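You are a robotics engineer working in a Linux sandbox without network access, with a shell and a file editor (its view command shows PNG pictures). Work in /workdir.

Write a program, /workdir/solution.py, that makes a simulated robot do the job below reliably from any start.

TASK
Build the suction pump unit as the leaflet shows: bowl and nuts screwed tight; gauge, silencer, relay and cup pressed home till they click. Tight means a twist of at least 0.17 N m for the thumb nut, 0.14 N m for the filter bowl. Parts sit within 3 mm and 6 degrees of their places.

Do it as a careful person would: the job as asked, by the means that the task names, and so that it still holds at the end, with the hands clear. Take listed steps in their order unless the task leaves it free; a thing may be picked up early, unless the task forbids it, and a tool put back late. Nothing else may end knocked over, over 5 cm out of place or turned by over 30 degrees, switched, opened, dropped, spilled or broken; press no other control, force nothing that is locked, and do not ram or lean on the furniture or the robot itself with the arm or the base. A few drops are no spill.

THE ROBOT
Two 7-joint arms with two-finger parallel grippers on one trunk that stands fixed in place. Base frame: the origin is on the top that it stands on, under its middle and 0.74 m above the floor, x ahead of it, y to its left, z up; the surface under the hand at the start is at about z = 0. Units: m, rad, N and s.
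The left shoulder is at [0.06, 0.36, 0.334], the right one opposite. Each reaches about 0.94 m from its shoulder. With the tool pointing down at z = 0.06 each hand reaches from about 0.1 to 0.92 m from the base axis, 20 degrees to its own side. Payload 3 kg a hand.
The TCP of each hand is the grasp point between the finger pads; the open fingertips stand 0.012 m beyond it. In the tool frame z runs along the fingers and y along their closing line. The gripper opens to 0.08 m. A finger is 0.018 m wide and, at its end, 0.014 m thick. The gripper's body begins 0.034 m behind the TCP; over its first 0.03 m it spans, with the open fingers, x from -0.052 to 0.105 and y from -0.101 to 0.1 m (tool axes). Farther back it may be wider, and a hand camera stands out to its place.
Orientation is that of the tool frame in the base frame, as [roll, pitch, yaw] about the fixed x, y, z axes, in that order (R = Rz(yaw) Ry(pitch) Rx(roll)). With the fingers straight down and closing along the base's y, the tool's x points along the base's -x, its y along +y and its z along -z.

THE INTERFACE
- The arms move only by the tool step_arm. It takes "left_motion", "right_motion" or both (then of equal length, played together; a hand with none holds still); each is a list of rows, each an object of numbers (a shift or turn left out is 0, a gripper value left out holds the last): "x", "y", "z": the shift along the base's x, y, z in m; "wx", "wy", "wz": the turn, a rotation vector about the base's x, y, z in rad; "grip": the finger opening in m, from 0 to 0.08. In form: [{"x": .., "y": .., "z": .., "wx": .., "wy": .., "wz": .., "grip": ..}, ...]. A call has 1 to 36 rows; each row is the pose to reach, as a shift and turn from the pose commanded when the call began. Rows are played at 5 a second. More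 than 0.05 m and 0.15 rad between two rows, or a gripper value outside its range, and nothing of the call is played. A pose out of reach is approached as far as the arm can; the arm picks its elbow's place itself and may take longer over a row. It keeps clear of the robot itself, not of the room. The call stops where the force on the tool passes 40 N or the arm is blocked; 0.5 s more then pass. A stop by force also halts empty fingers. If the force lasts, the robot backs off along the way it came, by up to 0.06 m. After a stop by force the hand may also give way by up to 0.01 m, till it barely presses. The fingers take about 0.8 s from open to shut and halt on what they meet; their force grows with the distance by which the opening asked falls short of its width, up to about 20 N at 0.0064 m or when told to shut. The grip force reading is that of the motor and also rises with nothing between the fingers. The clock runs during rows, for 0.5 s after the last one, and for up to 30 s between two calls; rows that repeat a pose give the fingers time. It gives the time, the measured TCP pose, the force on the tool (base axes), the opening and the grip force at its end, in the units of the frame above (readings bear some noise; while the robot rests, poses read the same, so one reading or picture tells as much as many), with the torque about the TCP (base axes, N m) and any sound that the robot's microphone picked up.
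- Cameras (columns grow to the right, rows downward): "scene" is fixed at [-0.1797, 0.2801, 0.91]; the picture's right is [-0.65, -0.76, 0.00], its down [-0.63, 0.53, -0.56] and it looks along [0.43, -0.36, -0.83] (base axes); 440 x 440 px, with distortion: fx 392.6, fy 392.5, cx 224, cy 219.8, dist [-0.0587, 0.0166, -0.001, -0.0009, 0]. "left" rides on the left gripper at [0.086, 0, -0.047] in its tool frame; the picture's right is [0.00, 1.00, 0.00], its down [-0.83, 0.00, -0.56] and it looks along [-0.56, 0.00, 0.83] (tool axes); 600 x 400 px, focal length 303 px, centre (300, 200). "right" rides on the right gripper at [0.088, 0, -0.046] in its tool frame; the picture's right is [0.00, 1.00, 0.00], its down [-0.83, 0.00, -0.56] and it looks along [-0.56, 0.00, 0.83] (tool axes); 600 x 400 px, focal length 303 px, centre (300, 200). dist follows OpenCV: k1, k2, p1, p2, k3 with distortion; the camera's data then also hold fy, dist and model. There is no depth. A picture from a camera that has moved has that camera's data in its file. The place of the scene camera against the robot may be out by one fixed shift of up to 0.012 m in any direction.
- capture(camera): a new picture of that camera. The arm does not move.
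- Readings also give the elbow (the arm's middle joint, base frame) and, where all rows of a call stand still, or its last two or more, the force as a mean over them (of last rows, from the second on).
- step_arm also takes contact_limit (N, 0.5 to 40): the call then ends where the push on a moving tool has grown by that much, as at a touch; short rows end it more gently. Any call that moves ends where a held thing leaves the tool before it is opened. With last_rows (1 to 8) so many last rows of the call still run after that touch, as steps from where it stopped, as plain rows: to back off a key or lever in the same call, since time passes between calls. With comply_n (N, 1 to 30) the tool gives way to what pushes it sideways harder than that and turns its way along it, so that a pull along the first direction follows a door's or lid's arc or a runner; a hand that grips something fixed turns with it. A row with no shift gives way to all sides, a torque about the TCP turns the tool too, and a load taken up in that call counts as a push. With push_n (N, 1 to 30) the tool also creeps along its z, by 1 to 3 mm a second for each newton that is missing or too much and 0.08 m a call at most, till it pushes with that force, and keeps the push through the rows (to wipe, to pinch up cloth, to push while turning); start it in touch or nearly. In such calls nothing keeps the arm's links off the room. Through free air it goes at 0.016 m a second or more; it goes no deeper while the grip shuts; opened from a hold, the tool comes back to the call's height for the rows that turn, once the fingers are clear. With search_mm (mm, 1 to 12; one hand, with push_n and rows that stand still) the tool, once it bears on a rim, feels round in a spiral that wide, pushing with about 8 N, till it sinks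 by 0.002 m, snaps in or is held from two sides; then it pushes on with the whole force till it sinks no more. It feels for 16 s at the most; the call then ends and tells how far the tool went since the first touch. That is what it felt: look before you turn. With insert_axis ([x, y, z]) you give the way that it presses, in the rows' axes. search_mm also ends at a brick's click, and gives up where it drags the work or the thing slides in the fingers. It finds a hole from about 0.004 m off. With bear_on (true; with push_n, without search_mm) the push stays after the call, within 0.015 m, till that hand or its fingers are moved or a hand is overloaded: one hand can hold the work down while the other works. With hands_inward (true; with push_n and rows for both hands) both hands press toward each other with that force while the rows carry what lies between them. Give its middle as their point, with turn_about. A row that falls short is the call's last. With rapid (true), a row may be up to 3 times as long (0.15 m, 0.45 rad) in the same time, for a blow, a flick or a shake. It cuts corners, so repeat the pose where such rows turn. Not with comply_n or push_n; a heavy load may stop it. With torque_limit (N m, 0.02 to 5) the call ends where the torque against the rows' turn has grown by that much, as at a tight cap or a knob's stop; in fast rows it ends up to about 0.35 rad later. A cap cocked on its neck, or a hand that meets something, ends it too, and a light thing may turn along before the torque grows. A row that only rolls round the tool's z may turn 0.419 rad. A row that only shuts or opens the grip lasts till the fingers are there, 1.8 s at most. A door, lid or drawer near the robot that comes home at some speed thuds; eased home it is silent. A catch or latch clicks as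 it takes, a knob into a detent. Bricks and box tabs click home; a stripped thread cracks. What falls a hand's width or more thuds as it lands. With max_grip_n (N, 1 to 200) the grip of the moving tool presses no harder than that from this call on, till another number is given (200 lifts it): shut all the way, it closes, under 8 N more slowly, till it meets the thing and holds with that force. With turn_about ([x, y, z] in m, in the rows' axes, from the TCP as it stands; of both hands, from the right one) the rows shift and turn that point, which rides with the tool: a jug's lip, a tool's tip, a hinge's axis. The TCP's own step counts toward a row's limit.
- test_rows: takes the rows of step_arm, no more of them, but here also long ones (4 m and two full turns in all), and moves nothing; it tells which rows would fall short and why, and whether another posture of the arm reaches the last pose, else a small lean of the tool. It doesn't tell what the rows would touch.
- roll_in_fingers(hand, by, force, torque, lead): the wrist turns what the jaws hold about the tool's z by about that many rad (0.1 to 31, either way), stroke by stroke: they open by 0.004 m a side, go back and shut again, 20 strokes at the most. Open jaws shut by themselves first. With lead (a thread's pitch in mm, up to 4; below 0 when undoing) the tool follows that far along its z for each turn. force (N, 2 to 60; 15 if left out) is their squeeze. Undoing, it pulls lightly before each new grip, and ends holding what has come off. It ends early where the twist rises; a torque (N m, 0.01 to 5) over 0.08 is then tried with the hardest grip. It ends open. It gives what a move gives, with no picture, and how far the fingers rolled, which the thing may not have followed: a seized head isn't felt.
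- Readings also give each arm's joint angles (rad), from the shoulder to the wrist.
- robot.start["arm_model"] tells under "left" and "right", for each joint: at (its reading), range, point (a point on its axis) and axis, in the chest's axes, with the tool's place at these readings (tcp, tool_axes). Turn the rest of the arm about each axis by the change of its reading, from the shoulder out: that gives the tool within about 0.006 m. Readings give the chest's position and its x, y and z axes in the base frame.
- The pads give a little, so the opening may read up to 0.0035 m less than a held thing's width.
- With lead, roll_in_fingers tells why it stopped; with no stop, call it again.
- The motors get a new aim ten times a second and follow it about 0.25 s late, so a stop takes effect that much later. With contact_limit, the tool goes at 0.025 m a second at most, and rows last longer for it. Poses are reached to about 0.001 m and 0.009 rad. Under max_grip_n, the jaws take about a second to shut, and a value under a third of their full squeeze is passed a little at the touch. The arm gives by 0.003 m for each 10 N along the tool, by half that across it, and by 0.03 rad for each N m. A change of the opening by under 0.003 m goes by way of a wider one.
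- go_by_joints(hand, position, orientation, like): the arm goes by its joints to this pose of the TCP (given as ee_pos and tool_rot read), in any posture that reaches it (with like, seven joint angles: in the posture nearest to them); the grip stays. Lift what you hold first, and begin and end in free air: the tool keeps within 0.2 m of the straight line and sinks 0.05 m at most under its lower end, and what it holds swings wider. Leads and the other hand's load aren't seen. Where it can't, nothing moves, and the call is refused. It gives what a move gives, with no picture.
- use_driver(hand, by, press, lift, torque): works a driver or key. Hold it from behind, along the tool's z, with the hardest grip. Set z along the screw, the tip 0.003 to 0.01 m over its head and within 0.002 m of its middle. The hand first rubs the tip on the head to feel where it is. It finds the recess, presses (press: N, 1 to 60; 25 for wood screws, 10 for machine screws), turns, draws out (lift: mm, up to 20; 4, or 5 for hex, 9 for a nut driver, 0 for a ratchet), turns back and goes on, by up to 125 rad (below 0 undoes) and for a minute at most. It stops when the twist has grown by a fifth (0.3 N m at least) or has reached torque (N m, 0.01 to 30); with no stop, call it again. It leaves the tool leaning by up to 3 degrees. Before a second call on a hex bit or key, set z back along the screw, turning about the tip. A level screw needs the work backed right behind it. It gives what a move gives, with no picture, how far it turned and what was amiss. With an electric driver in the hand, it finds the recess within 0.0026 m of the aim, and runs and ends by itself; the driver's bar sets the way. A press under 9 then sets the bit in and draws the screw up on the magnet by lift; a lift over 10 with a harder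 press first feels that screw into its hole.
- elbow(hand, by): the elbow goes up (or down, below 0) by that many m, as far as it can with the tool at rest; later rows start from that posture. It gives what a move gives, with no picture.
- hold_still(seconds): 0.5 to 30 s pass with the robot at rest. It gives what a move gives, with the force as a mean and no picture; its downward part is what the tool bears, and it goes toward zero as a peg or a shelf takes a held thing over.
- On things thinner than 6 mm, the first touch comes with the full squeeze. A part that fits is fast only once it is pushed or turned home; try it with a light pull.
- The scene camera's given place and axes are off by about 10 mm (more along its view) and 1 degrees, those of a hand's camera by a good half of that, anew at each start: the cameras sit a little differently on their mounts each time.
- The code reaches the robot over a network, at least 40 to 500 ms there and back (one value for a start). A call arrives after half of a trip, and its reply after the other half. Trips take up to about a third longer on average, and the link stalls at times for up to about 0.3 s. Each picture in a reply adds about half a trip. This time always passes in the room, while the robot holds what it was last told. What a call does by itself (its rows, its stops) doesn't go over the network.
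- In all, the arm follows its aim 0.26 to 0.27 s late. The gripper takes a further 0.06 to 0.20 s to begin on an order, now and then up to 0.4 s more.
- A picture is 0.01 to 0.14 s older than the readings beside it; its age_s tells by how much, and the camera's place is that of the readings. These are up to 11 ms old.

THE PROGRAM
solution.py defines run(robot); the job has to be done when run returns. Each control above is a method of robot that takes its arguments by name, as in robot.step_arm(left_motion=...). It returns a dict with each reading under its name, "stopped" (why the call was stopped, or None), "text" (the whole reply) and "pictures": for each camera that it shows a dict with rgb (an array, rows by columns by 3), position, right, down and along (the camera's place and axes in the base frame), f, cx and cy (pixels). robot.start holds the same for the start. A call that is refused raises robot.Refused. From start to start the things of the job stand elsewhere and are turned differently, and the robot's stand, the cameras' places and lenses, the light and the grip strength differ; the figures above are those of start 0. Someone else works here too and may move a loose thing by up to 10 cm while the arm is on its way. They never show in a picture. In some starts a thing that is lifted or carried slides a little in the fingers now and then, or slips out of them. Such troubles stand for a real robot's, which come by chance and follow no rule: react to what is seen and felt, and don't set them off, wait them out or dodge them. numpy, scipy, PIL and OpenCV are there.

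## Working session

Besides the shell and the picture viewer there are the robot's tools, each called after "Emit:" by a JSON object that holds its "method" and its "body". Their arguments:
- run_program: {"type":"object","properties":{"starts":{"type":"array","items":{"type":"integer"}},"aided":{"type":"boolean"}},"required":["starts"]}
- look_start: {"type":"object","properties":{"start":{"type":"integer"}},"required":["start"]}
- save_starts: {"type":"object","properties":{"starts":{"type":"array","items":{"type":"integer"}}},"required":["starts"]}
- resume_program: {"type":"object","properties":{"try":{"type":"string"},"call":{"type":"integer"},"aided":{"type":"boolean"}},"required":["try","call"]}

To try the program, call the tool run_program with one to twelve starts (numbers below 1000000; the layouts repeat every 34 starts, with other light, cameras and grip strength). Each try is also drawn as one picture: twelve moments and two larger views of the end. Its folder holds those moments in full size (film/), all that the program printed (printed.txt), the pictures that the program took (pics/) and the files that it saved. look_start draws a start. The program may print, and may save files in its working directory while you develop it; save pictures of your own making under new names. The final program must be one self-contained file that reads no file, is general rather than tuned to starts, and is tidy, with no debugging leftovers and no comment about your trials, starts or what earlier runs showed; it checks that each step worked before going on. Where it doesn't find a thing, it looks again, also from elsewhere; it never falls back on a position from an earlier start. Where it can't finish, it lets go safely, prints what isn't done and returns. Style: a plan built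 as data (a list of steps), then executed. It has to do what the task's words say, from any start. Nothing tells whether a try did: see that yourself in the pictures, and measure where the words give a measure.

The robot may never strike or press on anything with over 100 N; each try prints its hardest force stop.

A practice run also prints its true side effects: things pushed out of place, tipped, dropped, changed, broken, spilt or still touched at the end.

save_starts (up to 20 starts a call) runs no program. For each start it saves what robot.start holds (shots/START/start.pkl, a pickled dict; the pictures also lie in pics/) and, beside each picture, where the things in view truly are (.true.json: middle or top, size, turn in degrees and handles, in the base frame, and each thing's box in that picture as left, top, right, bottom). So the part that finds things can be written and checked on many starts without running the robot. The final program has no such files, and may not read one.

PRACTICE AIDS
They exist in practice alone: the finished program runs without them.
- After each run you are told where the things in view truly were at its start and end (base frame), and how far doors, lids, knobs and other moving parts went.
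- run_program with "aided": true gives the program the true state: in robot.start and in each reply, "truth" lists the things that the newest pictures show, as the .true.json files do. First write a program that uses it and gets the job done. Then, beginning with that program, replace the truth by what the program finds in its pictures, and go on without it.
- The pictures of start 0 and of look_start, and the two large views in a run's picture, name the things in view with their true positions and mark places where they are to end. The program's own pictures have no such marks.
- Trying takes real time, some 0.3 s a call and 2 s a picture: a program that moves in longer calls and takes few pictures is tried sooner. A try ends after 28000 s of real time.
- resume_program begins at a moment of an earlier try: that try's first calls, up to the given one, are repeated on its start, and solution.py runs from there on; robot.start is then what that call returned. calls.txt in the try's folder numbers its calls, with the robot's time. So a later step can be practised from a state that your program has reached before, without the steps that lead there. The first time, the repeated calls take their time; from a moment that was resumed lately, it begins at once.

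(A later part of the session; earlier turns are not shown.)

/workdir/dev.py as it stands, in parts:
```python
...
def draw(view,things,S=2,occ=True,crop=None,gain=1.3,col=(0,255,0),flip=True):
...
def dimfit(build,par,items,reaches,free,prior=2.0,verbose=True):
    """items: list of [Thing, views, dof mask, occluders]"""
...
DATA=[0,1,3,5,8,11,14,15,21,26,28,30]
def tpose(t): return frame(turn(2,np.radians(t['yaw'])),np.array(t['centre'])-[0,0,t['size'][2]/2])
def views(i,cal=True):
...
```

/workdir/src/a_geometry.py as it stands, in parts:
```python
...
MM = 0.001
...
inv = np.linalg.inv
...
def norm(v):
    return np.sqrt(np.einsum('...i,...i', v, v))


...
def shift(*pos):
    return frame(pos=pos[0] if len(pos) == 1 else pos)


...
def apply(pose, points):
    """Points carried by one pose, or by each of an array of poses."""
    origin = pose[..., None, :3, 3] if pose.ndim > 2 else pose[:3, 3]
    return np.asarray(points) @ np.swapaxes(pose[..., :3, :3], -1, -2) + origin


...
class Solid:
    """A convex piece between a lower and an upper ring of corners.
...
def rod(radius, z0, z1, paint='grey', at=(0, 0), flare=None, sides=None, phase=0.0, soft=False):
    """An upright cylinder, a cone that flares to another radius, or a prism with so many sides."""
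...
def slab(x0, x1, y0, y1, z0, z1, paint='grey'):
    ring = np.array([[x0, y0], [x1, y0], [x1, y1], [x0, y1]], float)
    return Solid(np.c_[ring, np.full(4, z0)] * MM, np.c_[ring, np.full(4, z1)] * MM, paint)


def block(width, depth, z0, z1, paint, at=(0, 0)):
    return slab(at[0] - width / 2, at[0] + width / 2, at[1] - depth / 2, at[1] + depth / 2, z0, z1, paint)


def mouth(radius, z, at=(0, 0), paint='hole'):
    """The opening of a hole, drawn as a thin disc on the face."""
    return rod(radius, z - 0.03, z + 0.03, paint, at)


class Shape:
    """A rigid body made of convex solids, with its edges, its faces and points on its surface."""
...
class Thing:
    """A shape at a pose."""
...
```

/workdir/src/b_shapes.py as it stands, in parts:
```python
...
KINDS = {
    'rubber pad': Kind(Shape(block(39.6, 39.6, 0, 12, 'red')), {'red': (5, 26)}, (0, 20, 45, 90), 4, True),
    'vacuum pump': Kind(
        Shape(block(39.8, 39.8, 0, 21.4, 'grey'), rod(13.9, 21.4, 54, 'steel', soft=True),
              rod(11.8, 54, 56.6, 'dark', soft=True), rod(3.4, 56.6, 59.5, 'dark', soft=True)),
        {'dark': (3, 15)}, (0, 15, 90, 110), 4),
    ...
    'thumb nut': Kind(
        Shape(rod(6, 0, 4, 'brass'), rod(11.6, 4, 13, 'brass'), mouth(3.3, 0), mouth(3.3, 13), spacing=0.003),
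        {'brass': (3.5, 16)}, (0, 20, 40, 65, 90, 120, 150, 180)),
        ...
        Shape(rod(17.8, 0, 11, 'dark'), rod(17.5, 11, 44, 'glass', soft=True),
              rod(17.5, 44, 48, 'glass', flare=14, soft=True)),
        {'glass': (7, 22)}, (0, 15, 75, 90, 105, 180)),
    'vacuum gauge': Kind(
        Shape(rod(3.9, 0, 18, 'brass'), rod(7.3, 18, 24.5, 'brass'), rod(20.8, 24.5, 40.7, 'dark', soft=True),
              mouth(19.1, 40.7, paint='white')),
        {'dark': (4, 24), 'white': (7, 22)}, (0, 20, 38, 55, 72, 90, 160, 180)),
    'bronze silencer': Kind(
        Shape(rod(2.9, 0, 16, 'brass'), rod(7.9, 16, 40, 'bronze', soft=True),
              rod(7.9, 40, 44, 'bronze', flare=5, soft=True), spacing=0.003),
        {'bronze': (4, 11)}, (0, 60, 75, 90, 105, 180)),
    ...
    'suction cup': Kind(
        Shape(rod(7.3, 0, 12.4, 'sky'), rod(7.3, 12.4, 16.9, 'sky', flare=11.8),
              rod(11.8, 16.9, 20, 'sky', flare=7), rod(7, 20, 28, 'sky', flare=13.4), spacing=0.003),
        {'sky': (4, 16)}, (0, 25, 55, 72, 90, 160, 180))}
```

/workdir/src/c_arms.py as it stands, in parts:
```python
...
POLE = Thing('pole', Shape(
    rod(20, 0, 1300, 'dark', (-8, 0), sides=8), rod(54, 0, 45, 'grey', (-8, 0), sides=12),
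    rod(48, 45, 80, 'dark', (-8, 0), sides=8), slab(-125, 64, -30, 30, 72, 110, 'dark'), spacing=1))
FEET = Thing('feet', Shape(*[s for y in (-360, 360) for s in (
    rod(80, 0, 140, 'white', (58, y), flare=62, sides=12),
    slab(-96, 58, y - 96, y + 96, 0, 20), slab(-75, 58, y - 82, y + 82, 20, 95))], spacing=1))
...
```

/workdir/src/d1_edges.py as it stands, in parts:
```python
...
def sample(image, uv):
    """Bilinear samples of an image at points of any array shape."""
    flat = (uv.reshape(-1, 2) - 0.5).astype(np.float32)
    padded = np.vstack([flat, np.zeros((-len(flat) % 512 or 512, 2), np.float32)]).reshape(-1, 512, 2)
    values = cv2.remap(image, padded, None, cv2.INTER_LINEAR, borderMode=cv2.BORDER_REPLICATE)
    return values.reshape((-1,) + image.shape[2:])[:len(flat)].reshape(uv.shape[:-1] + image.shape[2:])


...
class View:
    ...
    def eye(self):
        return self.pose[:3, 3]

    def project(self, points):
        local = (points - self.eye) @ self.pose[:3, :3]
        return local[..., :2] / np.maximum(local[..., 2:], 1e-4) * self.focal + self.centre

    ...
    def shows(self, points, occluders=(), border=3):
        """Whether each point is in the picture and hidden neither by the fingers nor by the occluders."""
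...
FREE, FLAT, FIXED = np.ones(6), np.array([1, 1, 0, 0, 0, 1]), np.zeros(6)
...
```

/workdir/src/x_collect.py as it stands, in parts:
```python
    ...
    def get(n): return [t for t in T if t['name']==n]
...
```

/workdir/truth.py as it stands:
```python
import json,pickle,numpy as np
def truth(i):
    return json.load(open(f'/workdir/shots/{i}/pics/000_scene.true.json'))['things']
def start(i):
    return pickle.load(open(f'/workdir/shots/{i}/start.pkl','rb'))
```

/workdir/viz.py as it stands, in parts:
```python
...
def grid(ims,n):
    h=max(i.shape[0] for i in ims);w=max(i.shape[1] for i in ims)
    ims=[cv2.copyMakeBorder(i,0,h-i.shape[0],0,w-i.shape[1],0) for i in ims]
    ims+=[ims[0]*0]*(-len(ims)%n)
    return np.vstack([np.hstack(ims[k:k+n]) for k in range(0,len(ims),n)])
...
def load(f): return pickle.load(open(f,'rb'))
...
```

```bash
cd /workdir; cat > t14.py <<'EOF'
from dev import *
B={
'thumb nut':(lambda g:[rod(g.r0,0,g.z0,'brass'),rod(g.r,g.z0,g.z,'brass'),mouth(g.h,0),mouth(g.h,g.z)],dict(r0=6,z0=4,r=11.6,h=3.3,z=13)),
'filter element':(lambda g:[rod(g.r,0,g.z,'cream'),mouth(g.h,0),mouth(g.h,g.z)],dict(r=9.4,h=4.5,z=30)),
'filter bowl':(lambda g:[rod(g.r0,0,g.z0,'dark'),rod(g.r,g.z0,g.z1,'glass',soft=True),rod(g.r,g.z1,g.z2,'glass',flare=g.r2,soft=True)],dict(r0=17.8,z0=11,r=17.5,z1=44,z2=48,r2=14)),
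'vacuum gauge':(lambda g:[rod(g.rt,0,g.zt,'brass',flare=g.r0,soft=True),rod(g.r0,g.zt,g.z0,'brass',flare=g.r0),rod(g.r1,g.z0,g.z1,'brass',soft=True),rod(g.r,g.z1,g.z2,'dark',soft=True),mouth(g.h,g.z2,paint='white')],dict(rt=2.3,zt=2,r0=3.9,z0=18,r1=7.3,z1=24.5,r=20.8,z2=40.7,h=19.1)),
'bronze silencer':(lambda g:[rod(g.rt,0,g.zt,'brass',flare=g.r0,soft=True),rod(g.r0,g.zt,g.z0,'brass',flare=g.r0),rod(g.r,g.z0,g.z1,'bronze',soft=True),rod(g.r,g.z1,g.z2,'bronze',flare=g.r2,soft=True)],dict(rt=1.5,zt=2,r0=3,z0=16,r=7.9,z1=40,z2=44,r2=5)),
'suction cup':(lambda g:[rod(g.r0,0,g.z0,'sky'),rod(g.r0,g.z0,g.z1,'sky',flare=g.r1),rod(g.r1,g.z1,g.z2,'sky',flare=g.r2),rod(g.r2,g.z2,g.z3,'sky',flare=g.r3)],dict(r0=7.3,z0=12.4,z1=16.9,r1=11.8,z2=20,r2=7,z3=28,r3=13.4)),
}
def bld(n): return lambda p:B[n][0](type('g',(),p))
D={i:views(i) for i in DATA};out=load('data/poses.pkl');ims=[];cal=load('data/cal.pkl')
for n,(f,par) in B.items():
    items=[[Thing(n,KINDS[n].shape,p),[D[i][0][k] for k in ks],FREE if tl else FLAT,()] for i,j,p,ks,tl,bad in out[n]]
    print(n,end=' ');dimfit(bld(n),par,items,(3,2.5,2,2,1.5,1.5,1.5),list(par),prior=.7)
    for t,vs,m,_ in items:
        if m is FREE and n!='thumb nut': ims+=[draw(v,[t],S=3,crop=(t.centre,160)) for v in vs[:2]]
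cv2.imwrite('pics/a.png',grid(ims[:24],6))
EOF
python3 t14.py
```

```text
thumb nut rms 0.4 {'r0': 6.62, 'z0': 4.21, 'r': 11.63, 'h': 3.2, 'z': 12.96}
filter element rms 0.39 {'r': 9.38, 'h': 4.49, 'z': 29.94}
filter bowl rms 0.39 {'r0': 17.78, 'z0': 10.92, 'r': 17.52, 'z1': 43.86, 'z2': 47.48, 'r2': 14.48}
vacuum gauge rms 0.35 {'rt': 1.26, 'zt': 1.21, 'r0': 3.69, 'z0': 16.42, 'r1': 7.49, 'z1': 23.96, 'r': 20.58, 'z2': 40.97, 'h': 19.14}
bronze silencer rms 0.33 {'rt': 1.24, 'zt': 2.1, 'r0': 2.79, 'z0': 15.99, 'r': 7.81, 'z1': 40.06, 'z2': 43.99, 'r2': 4.91}
suction cup rms 0.34 {'r0': 7.41, 'z0': 12.73, 'z1': 16.96, 'r1': 11.93, 'z2': 20.55, 'r2': 7.31, 'z3': 28.06, 'r3': 13.53}
```

View /workdir/pics/a.png

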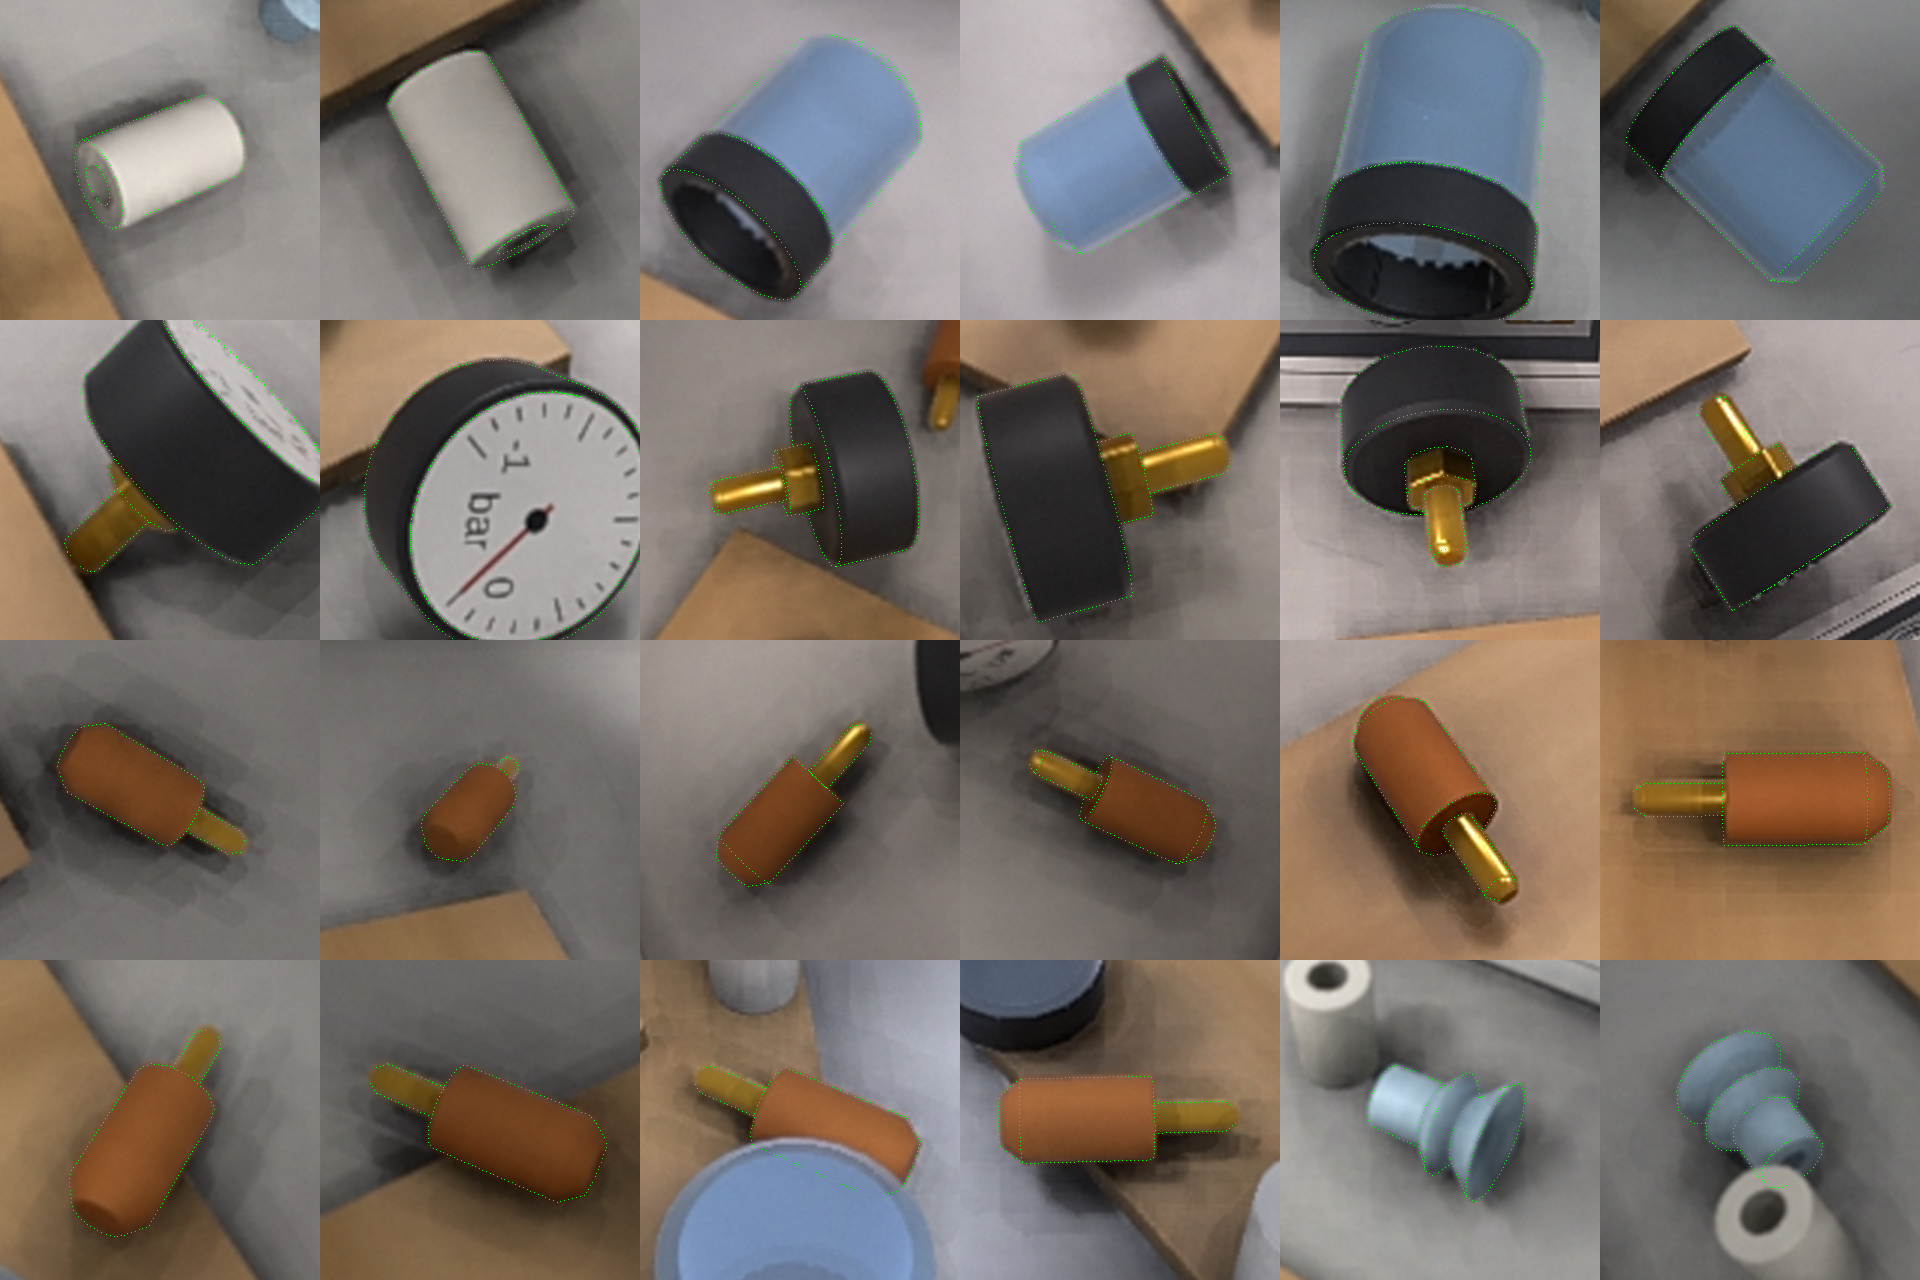

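```bash
cd /workdir; python3 - <<'EOF'
s=open('src/b_shapes.py').read()
s=s.replace("rod(6, 0, 4, 'brass'), rod(11.6, 4, 13, 'brass'), mouth(3.3, 0), mouth(3.3, 13)","rod(6.6, 0, 4.2, 'brass'), rod(11.6, 4.2, 13, 'brass'), mouth(3.2, 0), mouth(3.2, 13)")
s=s.replace("rod(17.5, 44, 48, 'glass', flare=14, soft=True)","rod(17.5, 44, 47.6, 'glass', flare=14.4, soft=True)")
s=s.replace("""rod(3.9, 0, 18, 'brass'), rod(7.3, 18, 24.5, 'brass'), rod(20.8, 24.5, 40.7, 'dark', soft=True),
              mouth(19.1, 40.7, paint='white')),""","""rod(1.8, 0, 1.7, 'brass', flare=3.7, soft=True), rod(3.7, 1.7, 16.4, 'brass', flare=3.7),
              rod(7.5, 16.4, 24, 'brass'), rod(19.2, 24, 25.6, 'dark', flare=20.8, soft=True),
              rod(20.8, 25.6, 40.7, 'dark', flare=20.8, soft=True), mouth(19.1, 40.9, paint='white')),""")
s=s.replace("""rod(2.9, 0, 16, 'brass'), rod(7.9, 16, 40, 'bronze', soft=True),
              rod(7.9, 40, 44, 'bronze', flare=5, soft=True), spacing=0.003),""","""rod(1.3, 0, 2.1, 'brass', flare=2.8, soft=True), rod(2.8, 2.1, 16, 'brass', flare=2.8),
              rod(7.8, 16, 40, 'bronze', soft=True), rod(7.8, 40, 44, 'bronze', flare=4.9, soft=True), spacing=0.003),""")
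s=s.replace("""rod(7.3, 0, 12.4, 'sky'), rod(7.3, 12.4, 16.9, 'sky', flare=11.8),
              rod(11.8, 16.9, 20, 'sky', flare=7), rod(7, 20, 28, 'sky', flare=13.4)""","""rod(7.4, 0, 12.7, 'sky', soft=True), rod(7.4, 12.7, 17, 'sky', flare=11.9),
              rod(11.9, 17, 20.5, 'sky', flare=7.3), rod(7.3, 20.5, 28, 'sky', flare=13.5)""")
open('src/b_shapes.py','w').write(s)
EOF
cat > t15.py <<'EOF'
from dev import *
ims=[]
def ortho(v,x0,x1,y0,y1,z,res=.001):
    X,Y=np.meshgrid(np.arange(x1,x0,-res),np.arange(y1,y0,-res),indexing='ij');P=np.stack([X,Y,0*X+z],-1)
    uv=v.project(P);im=sample(v.rgb,uv)[...,::-1].copy();im[((uv<0)|(uv>v.size)).any(-1)]=0
    return cv2.convertScaleAbs(im,alpha=1.3)
for i in (0,1,3,15,21,30):
    V,C,T=views(i);p=T['clamp plate'][0];print(i,p['centre'],p['yaw'],[(t['centre'],t['yaw']) for n in ('leaflet','red plug','large parts board','small parts board') for t in T.get(n,[])])
V,C,T=views(1)
W=Shape(Solid(np.array([[-250,-109,0],[250,-109,0],[250,109,0],[-250,109,0]])*MM,np.array([[-250,100,309],[250,100,309],[250,109,309],[-250,109,309]])*MM,'white'),spacing=1)
for i,ks in ((0,(1,3)),(1,(0,1)),(3,(0,1))):
    V,C,T=views(i)
    for k in ks: ims.append(draw(V[k],[Thing('l',W,tpose(T['leaflet'][0]))],S=1,gain=1.1))
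for i in (1,15,5):
    V,C,T=views(i);py=T['clamp plate'][0]['centre'][1]
    v=[v for v in V if v.tag=='panel'][0];ims.append(ortho(v,.3,.7,py,py+.6,0))
cv2.imwrite('pics/a.png',grid(ims,3))
EOF
python3 t15.py
```

```text
0 [0.385, 0.128, 0.023] -88.0 [([0.596, -0.185, 0.154], -88.0), ([0.36, 0.396, 0.008], -90.0), ([0.36, 0.324, 0.008], -90.0), ([0.3, 0.125, 0.01], -88.0), ([0.285, -0.345, 0.014], -90.0)]
1 [0.44, 0.075, 0.023] -89.0 [([0.645, -0.212, 0.154], -84.0), ([0.41, 0.346, 0.008], -90.0), ([0.41, 0.274, 0.008], -90.0), ([0.355, 0.074, 0.01], -89.0), ([0.335, -0.395, 0.014], -90.0)]
3 [0.43, -0.12, 0.023] -90.0 [([0.64, -0.308, 0.154], -96.0), ([0.41, 0.146, 0.008], -90.0), ([0.41, 0.074, 0.008], -90.0), ([0.345, -0.12, 0.01], -90.0), ([0.335, -0.595, 0.014], -90.0)]
15 [0.43, -0.32, 0.023] -90.0 [([0.621, -0.694, 0.154], -89.0), ([0.41, -0.054, 0.008], -90.0), ([0.41, -0.126, 0.008], -90.0), ([0.345, -0.32, 0.01], -90.0), ([0.335, -0.795, 0.014], -90.0)]
21 [0.43, -0.22, 0.023] -90.0 [([0.634, -0.379, 0.154], -91.0), ([0.41, -0.026, 0.008], -90.0), ([0.41, 0.046, 0.008], -90.0), ([0.345, -0.22, 0.01], -90.0), ([0.204, -0.697, 0.014], -83.0)]
30 [0.434, 0.086, 0.023] -88.0 [([0.65, -0.197, 0.154], -89.0), ([0.41, 0.274, 0.008], -90.0), ([0.41, 0.346, 0.008], -90.0), ([0.349, 0.083, 0.01], -88.0), ([0.356, -0.387, 0.014], -91.0)]
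```

View /workdir/pics/a.png

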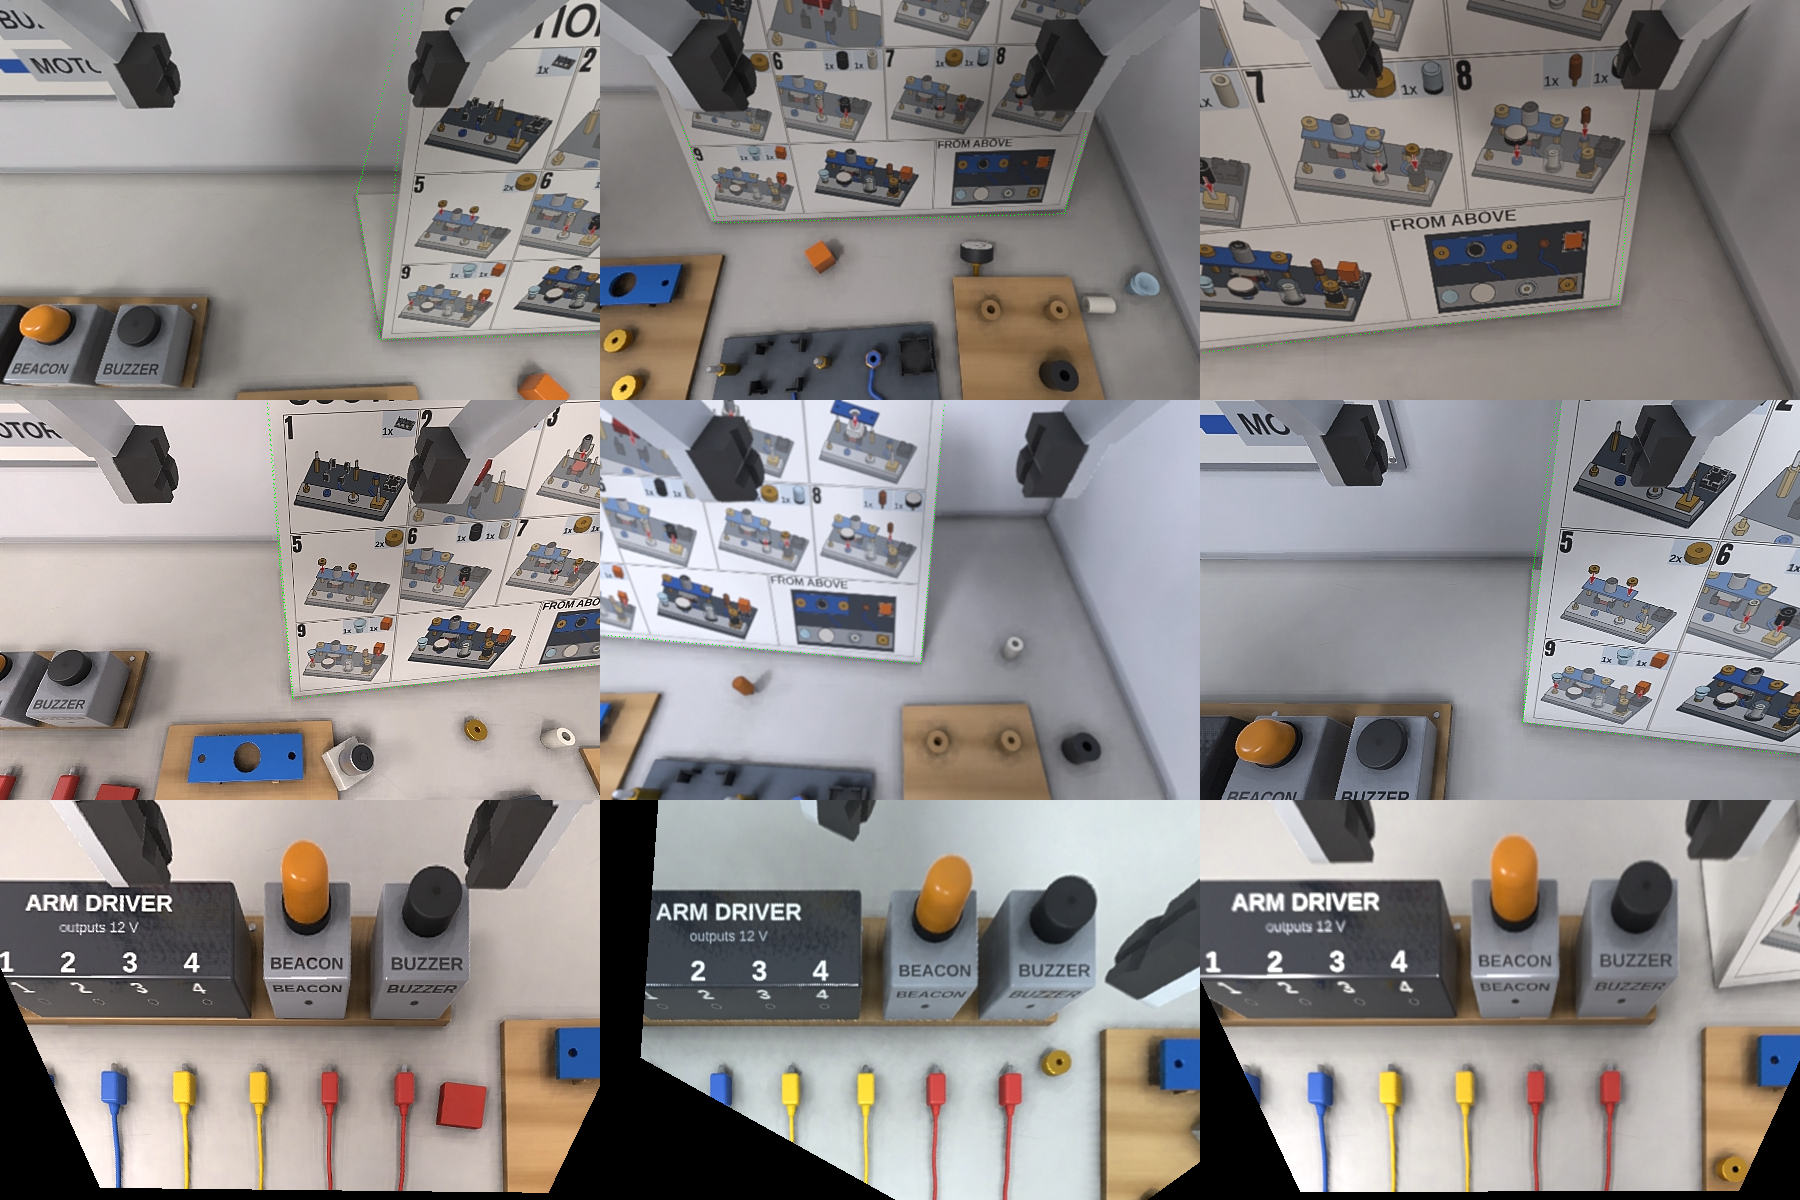

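```bash
cd /workdir; cat > t16.py <<'EOF'
from dev import *
D={i:views(i) for i in DATA};ims=[]
def G(f): return lambda p:f(type('g',(),p))
def seen(V,X,d=.6): return [v for v in V if v.shows(np.array([X]),(FEET,POLE),30)[0] and norm(v.eye-X)<d]
def room(T):
    r=min(T['red plug'],key=lambda t:t['centre'][1])['centre'];py=T['clamp plate'][0]['centre'][1]
    return np.array([r[0],r[1]-(.072 if r[1]-py>.24 else 0),0])
pb=G(lambda g:[slab(0,g.d,0,600,0,g.t,'wood'),slab(g.x0,g.x1,g.y0,g.y1,g.t,g.z,'steel'),slab(g.x0,g.x1,g.y2,g.y3,g.t,g.z,'steel'),slab(g.x0,g.x2,g.y4,g.y4+260,g.t,g.z2,'dark'),rod(g.r,g.z,g.z3,'dark',(g.cx,(g.y0+g.y1)/2)),rod(g.r2,g.z,g.z4,'orange',(g.cx,(g.y2+g.y3)/2),soft=True)])
par=dict(d=95,t=8,x0=5,x1=70,y0=15,y1=85,y2=110,y3=180,y4=200,z=55,z2=55,x2=70,r=19,z3=75,cx=45,r2=16,z4=95)
items=[]
for i,(V,C,T) in D.items():
    o=room(T)+[.065,-.048,0];vs=seen(V,o+[.03,.08,.03]);items.append([Thing('p',None,shift(o)),vs,FIXED,()])
dimfit(pb,par,items,(9,8,7,6,5,4,3,3,2,2),list(par),prior=1)
ims+=[draw(v,[items[1][0]],S=1) for v in items[1][1][:3]]
sb=G(lambda g:[block(150,230,0,g.t,'wood'),rod(g.r,g.t,g.z,'wood',(g.x0,g.y0)),rod(g.r1,g.t,g.z,'wood',(g.x1,g.y0)),rod(g.r2,g.t,g.z2,'wood',(g.x2,g.y2))])
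par=dict(t=8,r=10,r1=9,z=28,x0=-45,y0=80,x1=45,r2=2.5,z2=16,x2=45,y2=-80)
items=[[Thing('b',None,tpose(T['small parts board'][0])),seen(V,np.array(T['small parts board'][0]['centre']),.4),FLAT,()] for V,C,T in D.values()]
dimfit(sb,par,items,(8,6,5,4,3,3,2,2),list(par),prior=1)
ims+=[draw(v,[items[1][0]],S=1) for v in items[1][1][:3]]
print('plate on board',[(inv(tpose(T['large parts board'][0]))@tpose(T['clamp plate'][0]))[:2,3] for V,C,T in D.values()][:3])
def wedge(g): return [Solid(np.array([[-250,g.y0,0],[250,g.y0,0],[250,g.y0+g.t,0],[-250,g.y0+g.t,0]])*MM,np.array([[-250,g.y1,309],[250,g.y1,309],[250,g.y1+g.t,309],[-250,g.y1+g.t,309]])*MM,'white')]
par=dict(y0=-109,y1=100,t=3)
items=[[Thing('l',None,tpose(T['leaflet'][0])),seen(V,np.array(T['leaflet'][0]['centre'])-[.05,0,.08]),FIXED,()] for V,C,T in D.values() if 'leaflet' in T]
dimfit(G(wedge),par,items,(5,4,3,3,2,2),['y0','y1'],prior=1)
t=items[0][0];v=D[0][0][3];X,S=np.meshgrid(np.arange(-300,300),np.arange(399,-1,-1));L=np.hypot(309,par['y1']-par['y0'])
P=np.stack([X,par['y0']+S/L*(par['y1']-par['y0']),S/L*309],-1)*MM;ims.append(cv2.convertScaleAbs(sample(v.rgb,v.project(apply(t.pose,P)))[...,::-1].copy(),alpha=1.5))
for i in (0,3):
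    V,C,T=D[i];o=room(T)
    for v in sorted(V,key=lambda v:v.eye[1]+9*(not v.shows(np.array([[.3,o[1]-.87,0]]),(),40)[0]))[:1]:
        im=draw(v,[],S=1,gain=1.6,flip=False)
        for k,dy in enumerate((-.86,-.88,-.9)):
            for u in v.project(np.array([[x,o[1]+dy,0] for x in np.arange(0,.6,.02)])).astype(int): cv2.circle(im,tuple(u),1,[(0,0,255),(0,255,0),(255,0,0)][k])
        ims.append(im[::-1,::-1])
cv2.imwrite('pics/a.png',grid(ims,3))
EOF
python3 t16.py
```

```text
rms 0.76 {'d': 98.91, 't': 11.94, 'x0': 0.25, 'x1': 73.58, 'y0': 16.91, 'y1': 82.55, 'y2': 106.97, 'y3': 173.03, 'y4': 195.37, 'z': 60.03, 'z2': 67.27, 'x2': 61.9, 'r': 19.93, 'z3': 70.19, 'cx': 49.78, 'r2': 15.4, 'z4': 98.64}
rms 0.59 {'t': 7.4, 'r': 9.29, 'r1': 8.53, 'z': 27.09, 'x0': -42.36, 'y0': 78.13, 'x1': 44.7, 'r2': 1.63, 'z2': 12.89, 'x2': 43.53, 'y2': -79.22}
plate on board [array([-0.   ,  0.085]), array([0.   , 0.085]), array([0.   , 0.085])]
rms 0.9 {'y0': -107.09, 'y1': 94.07}
```

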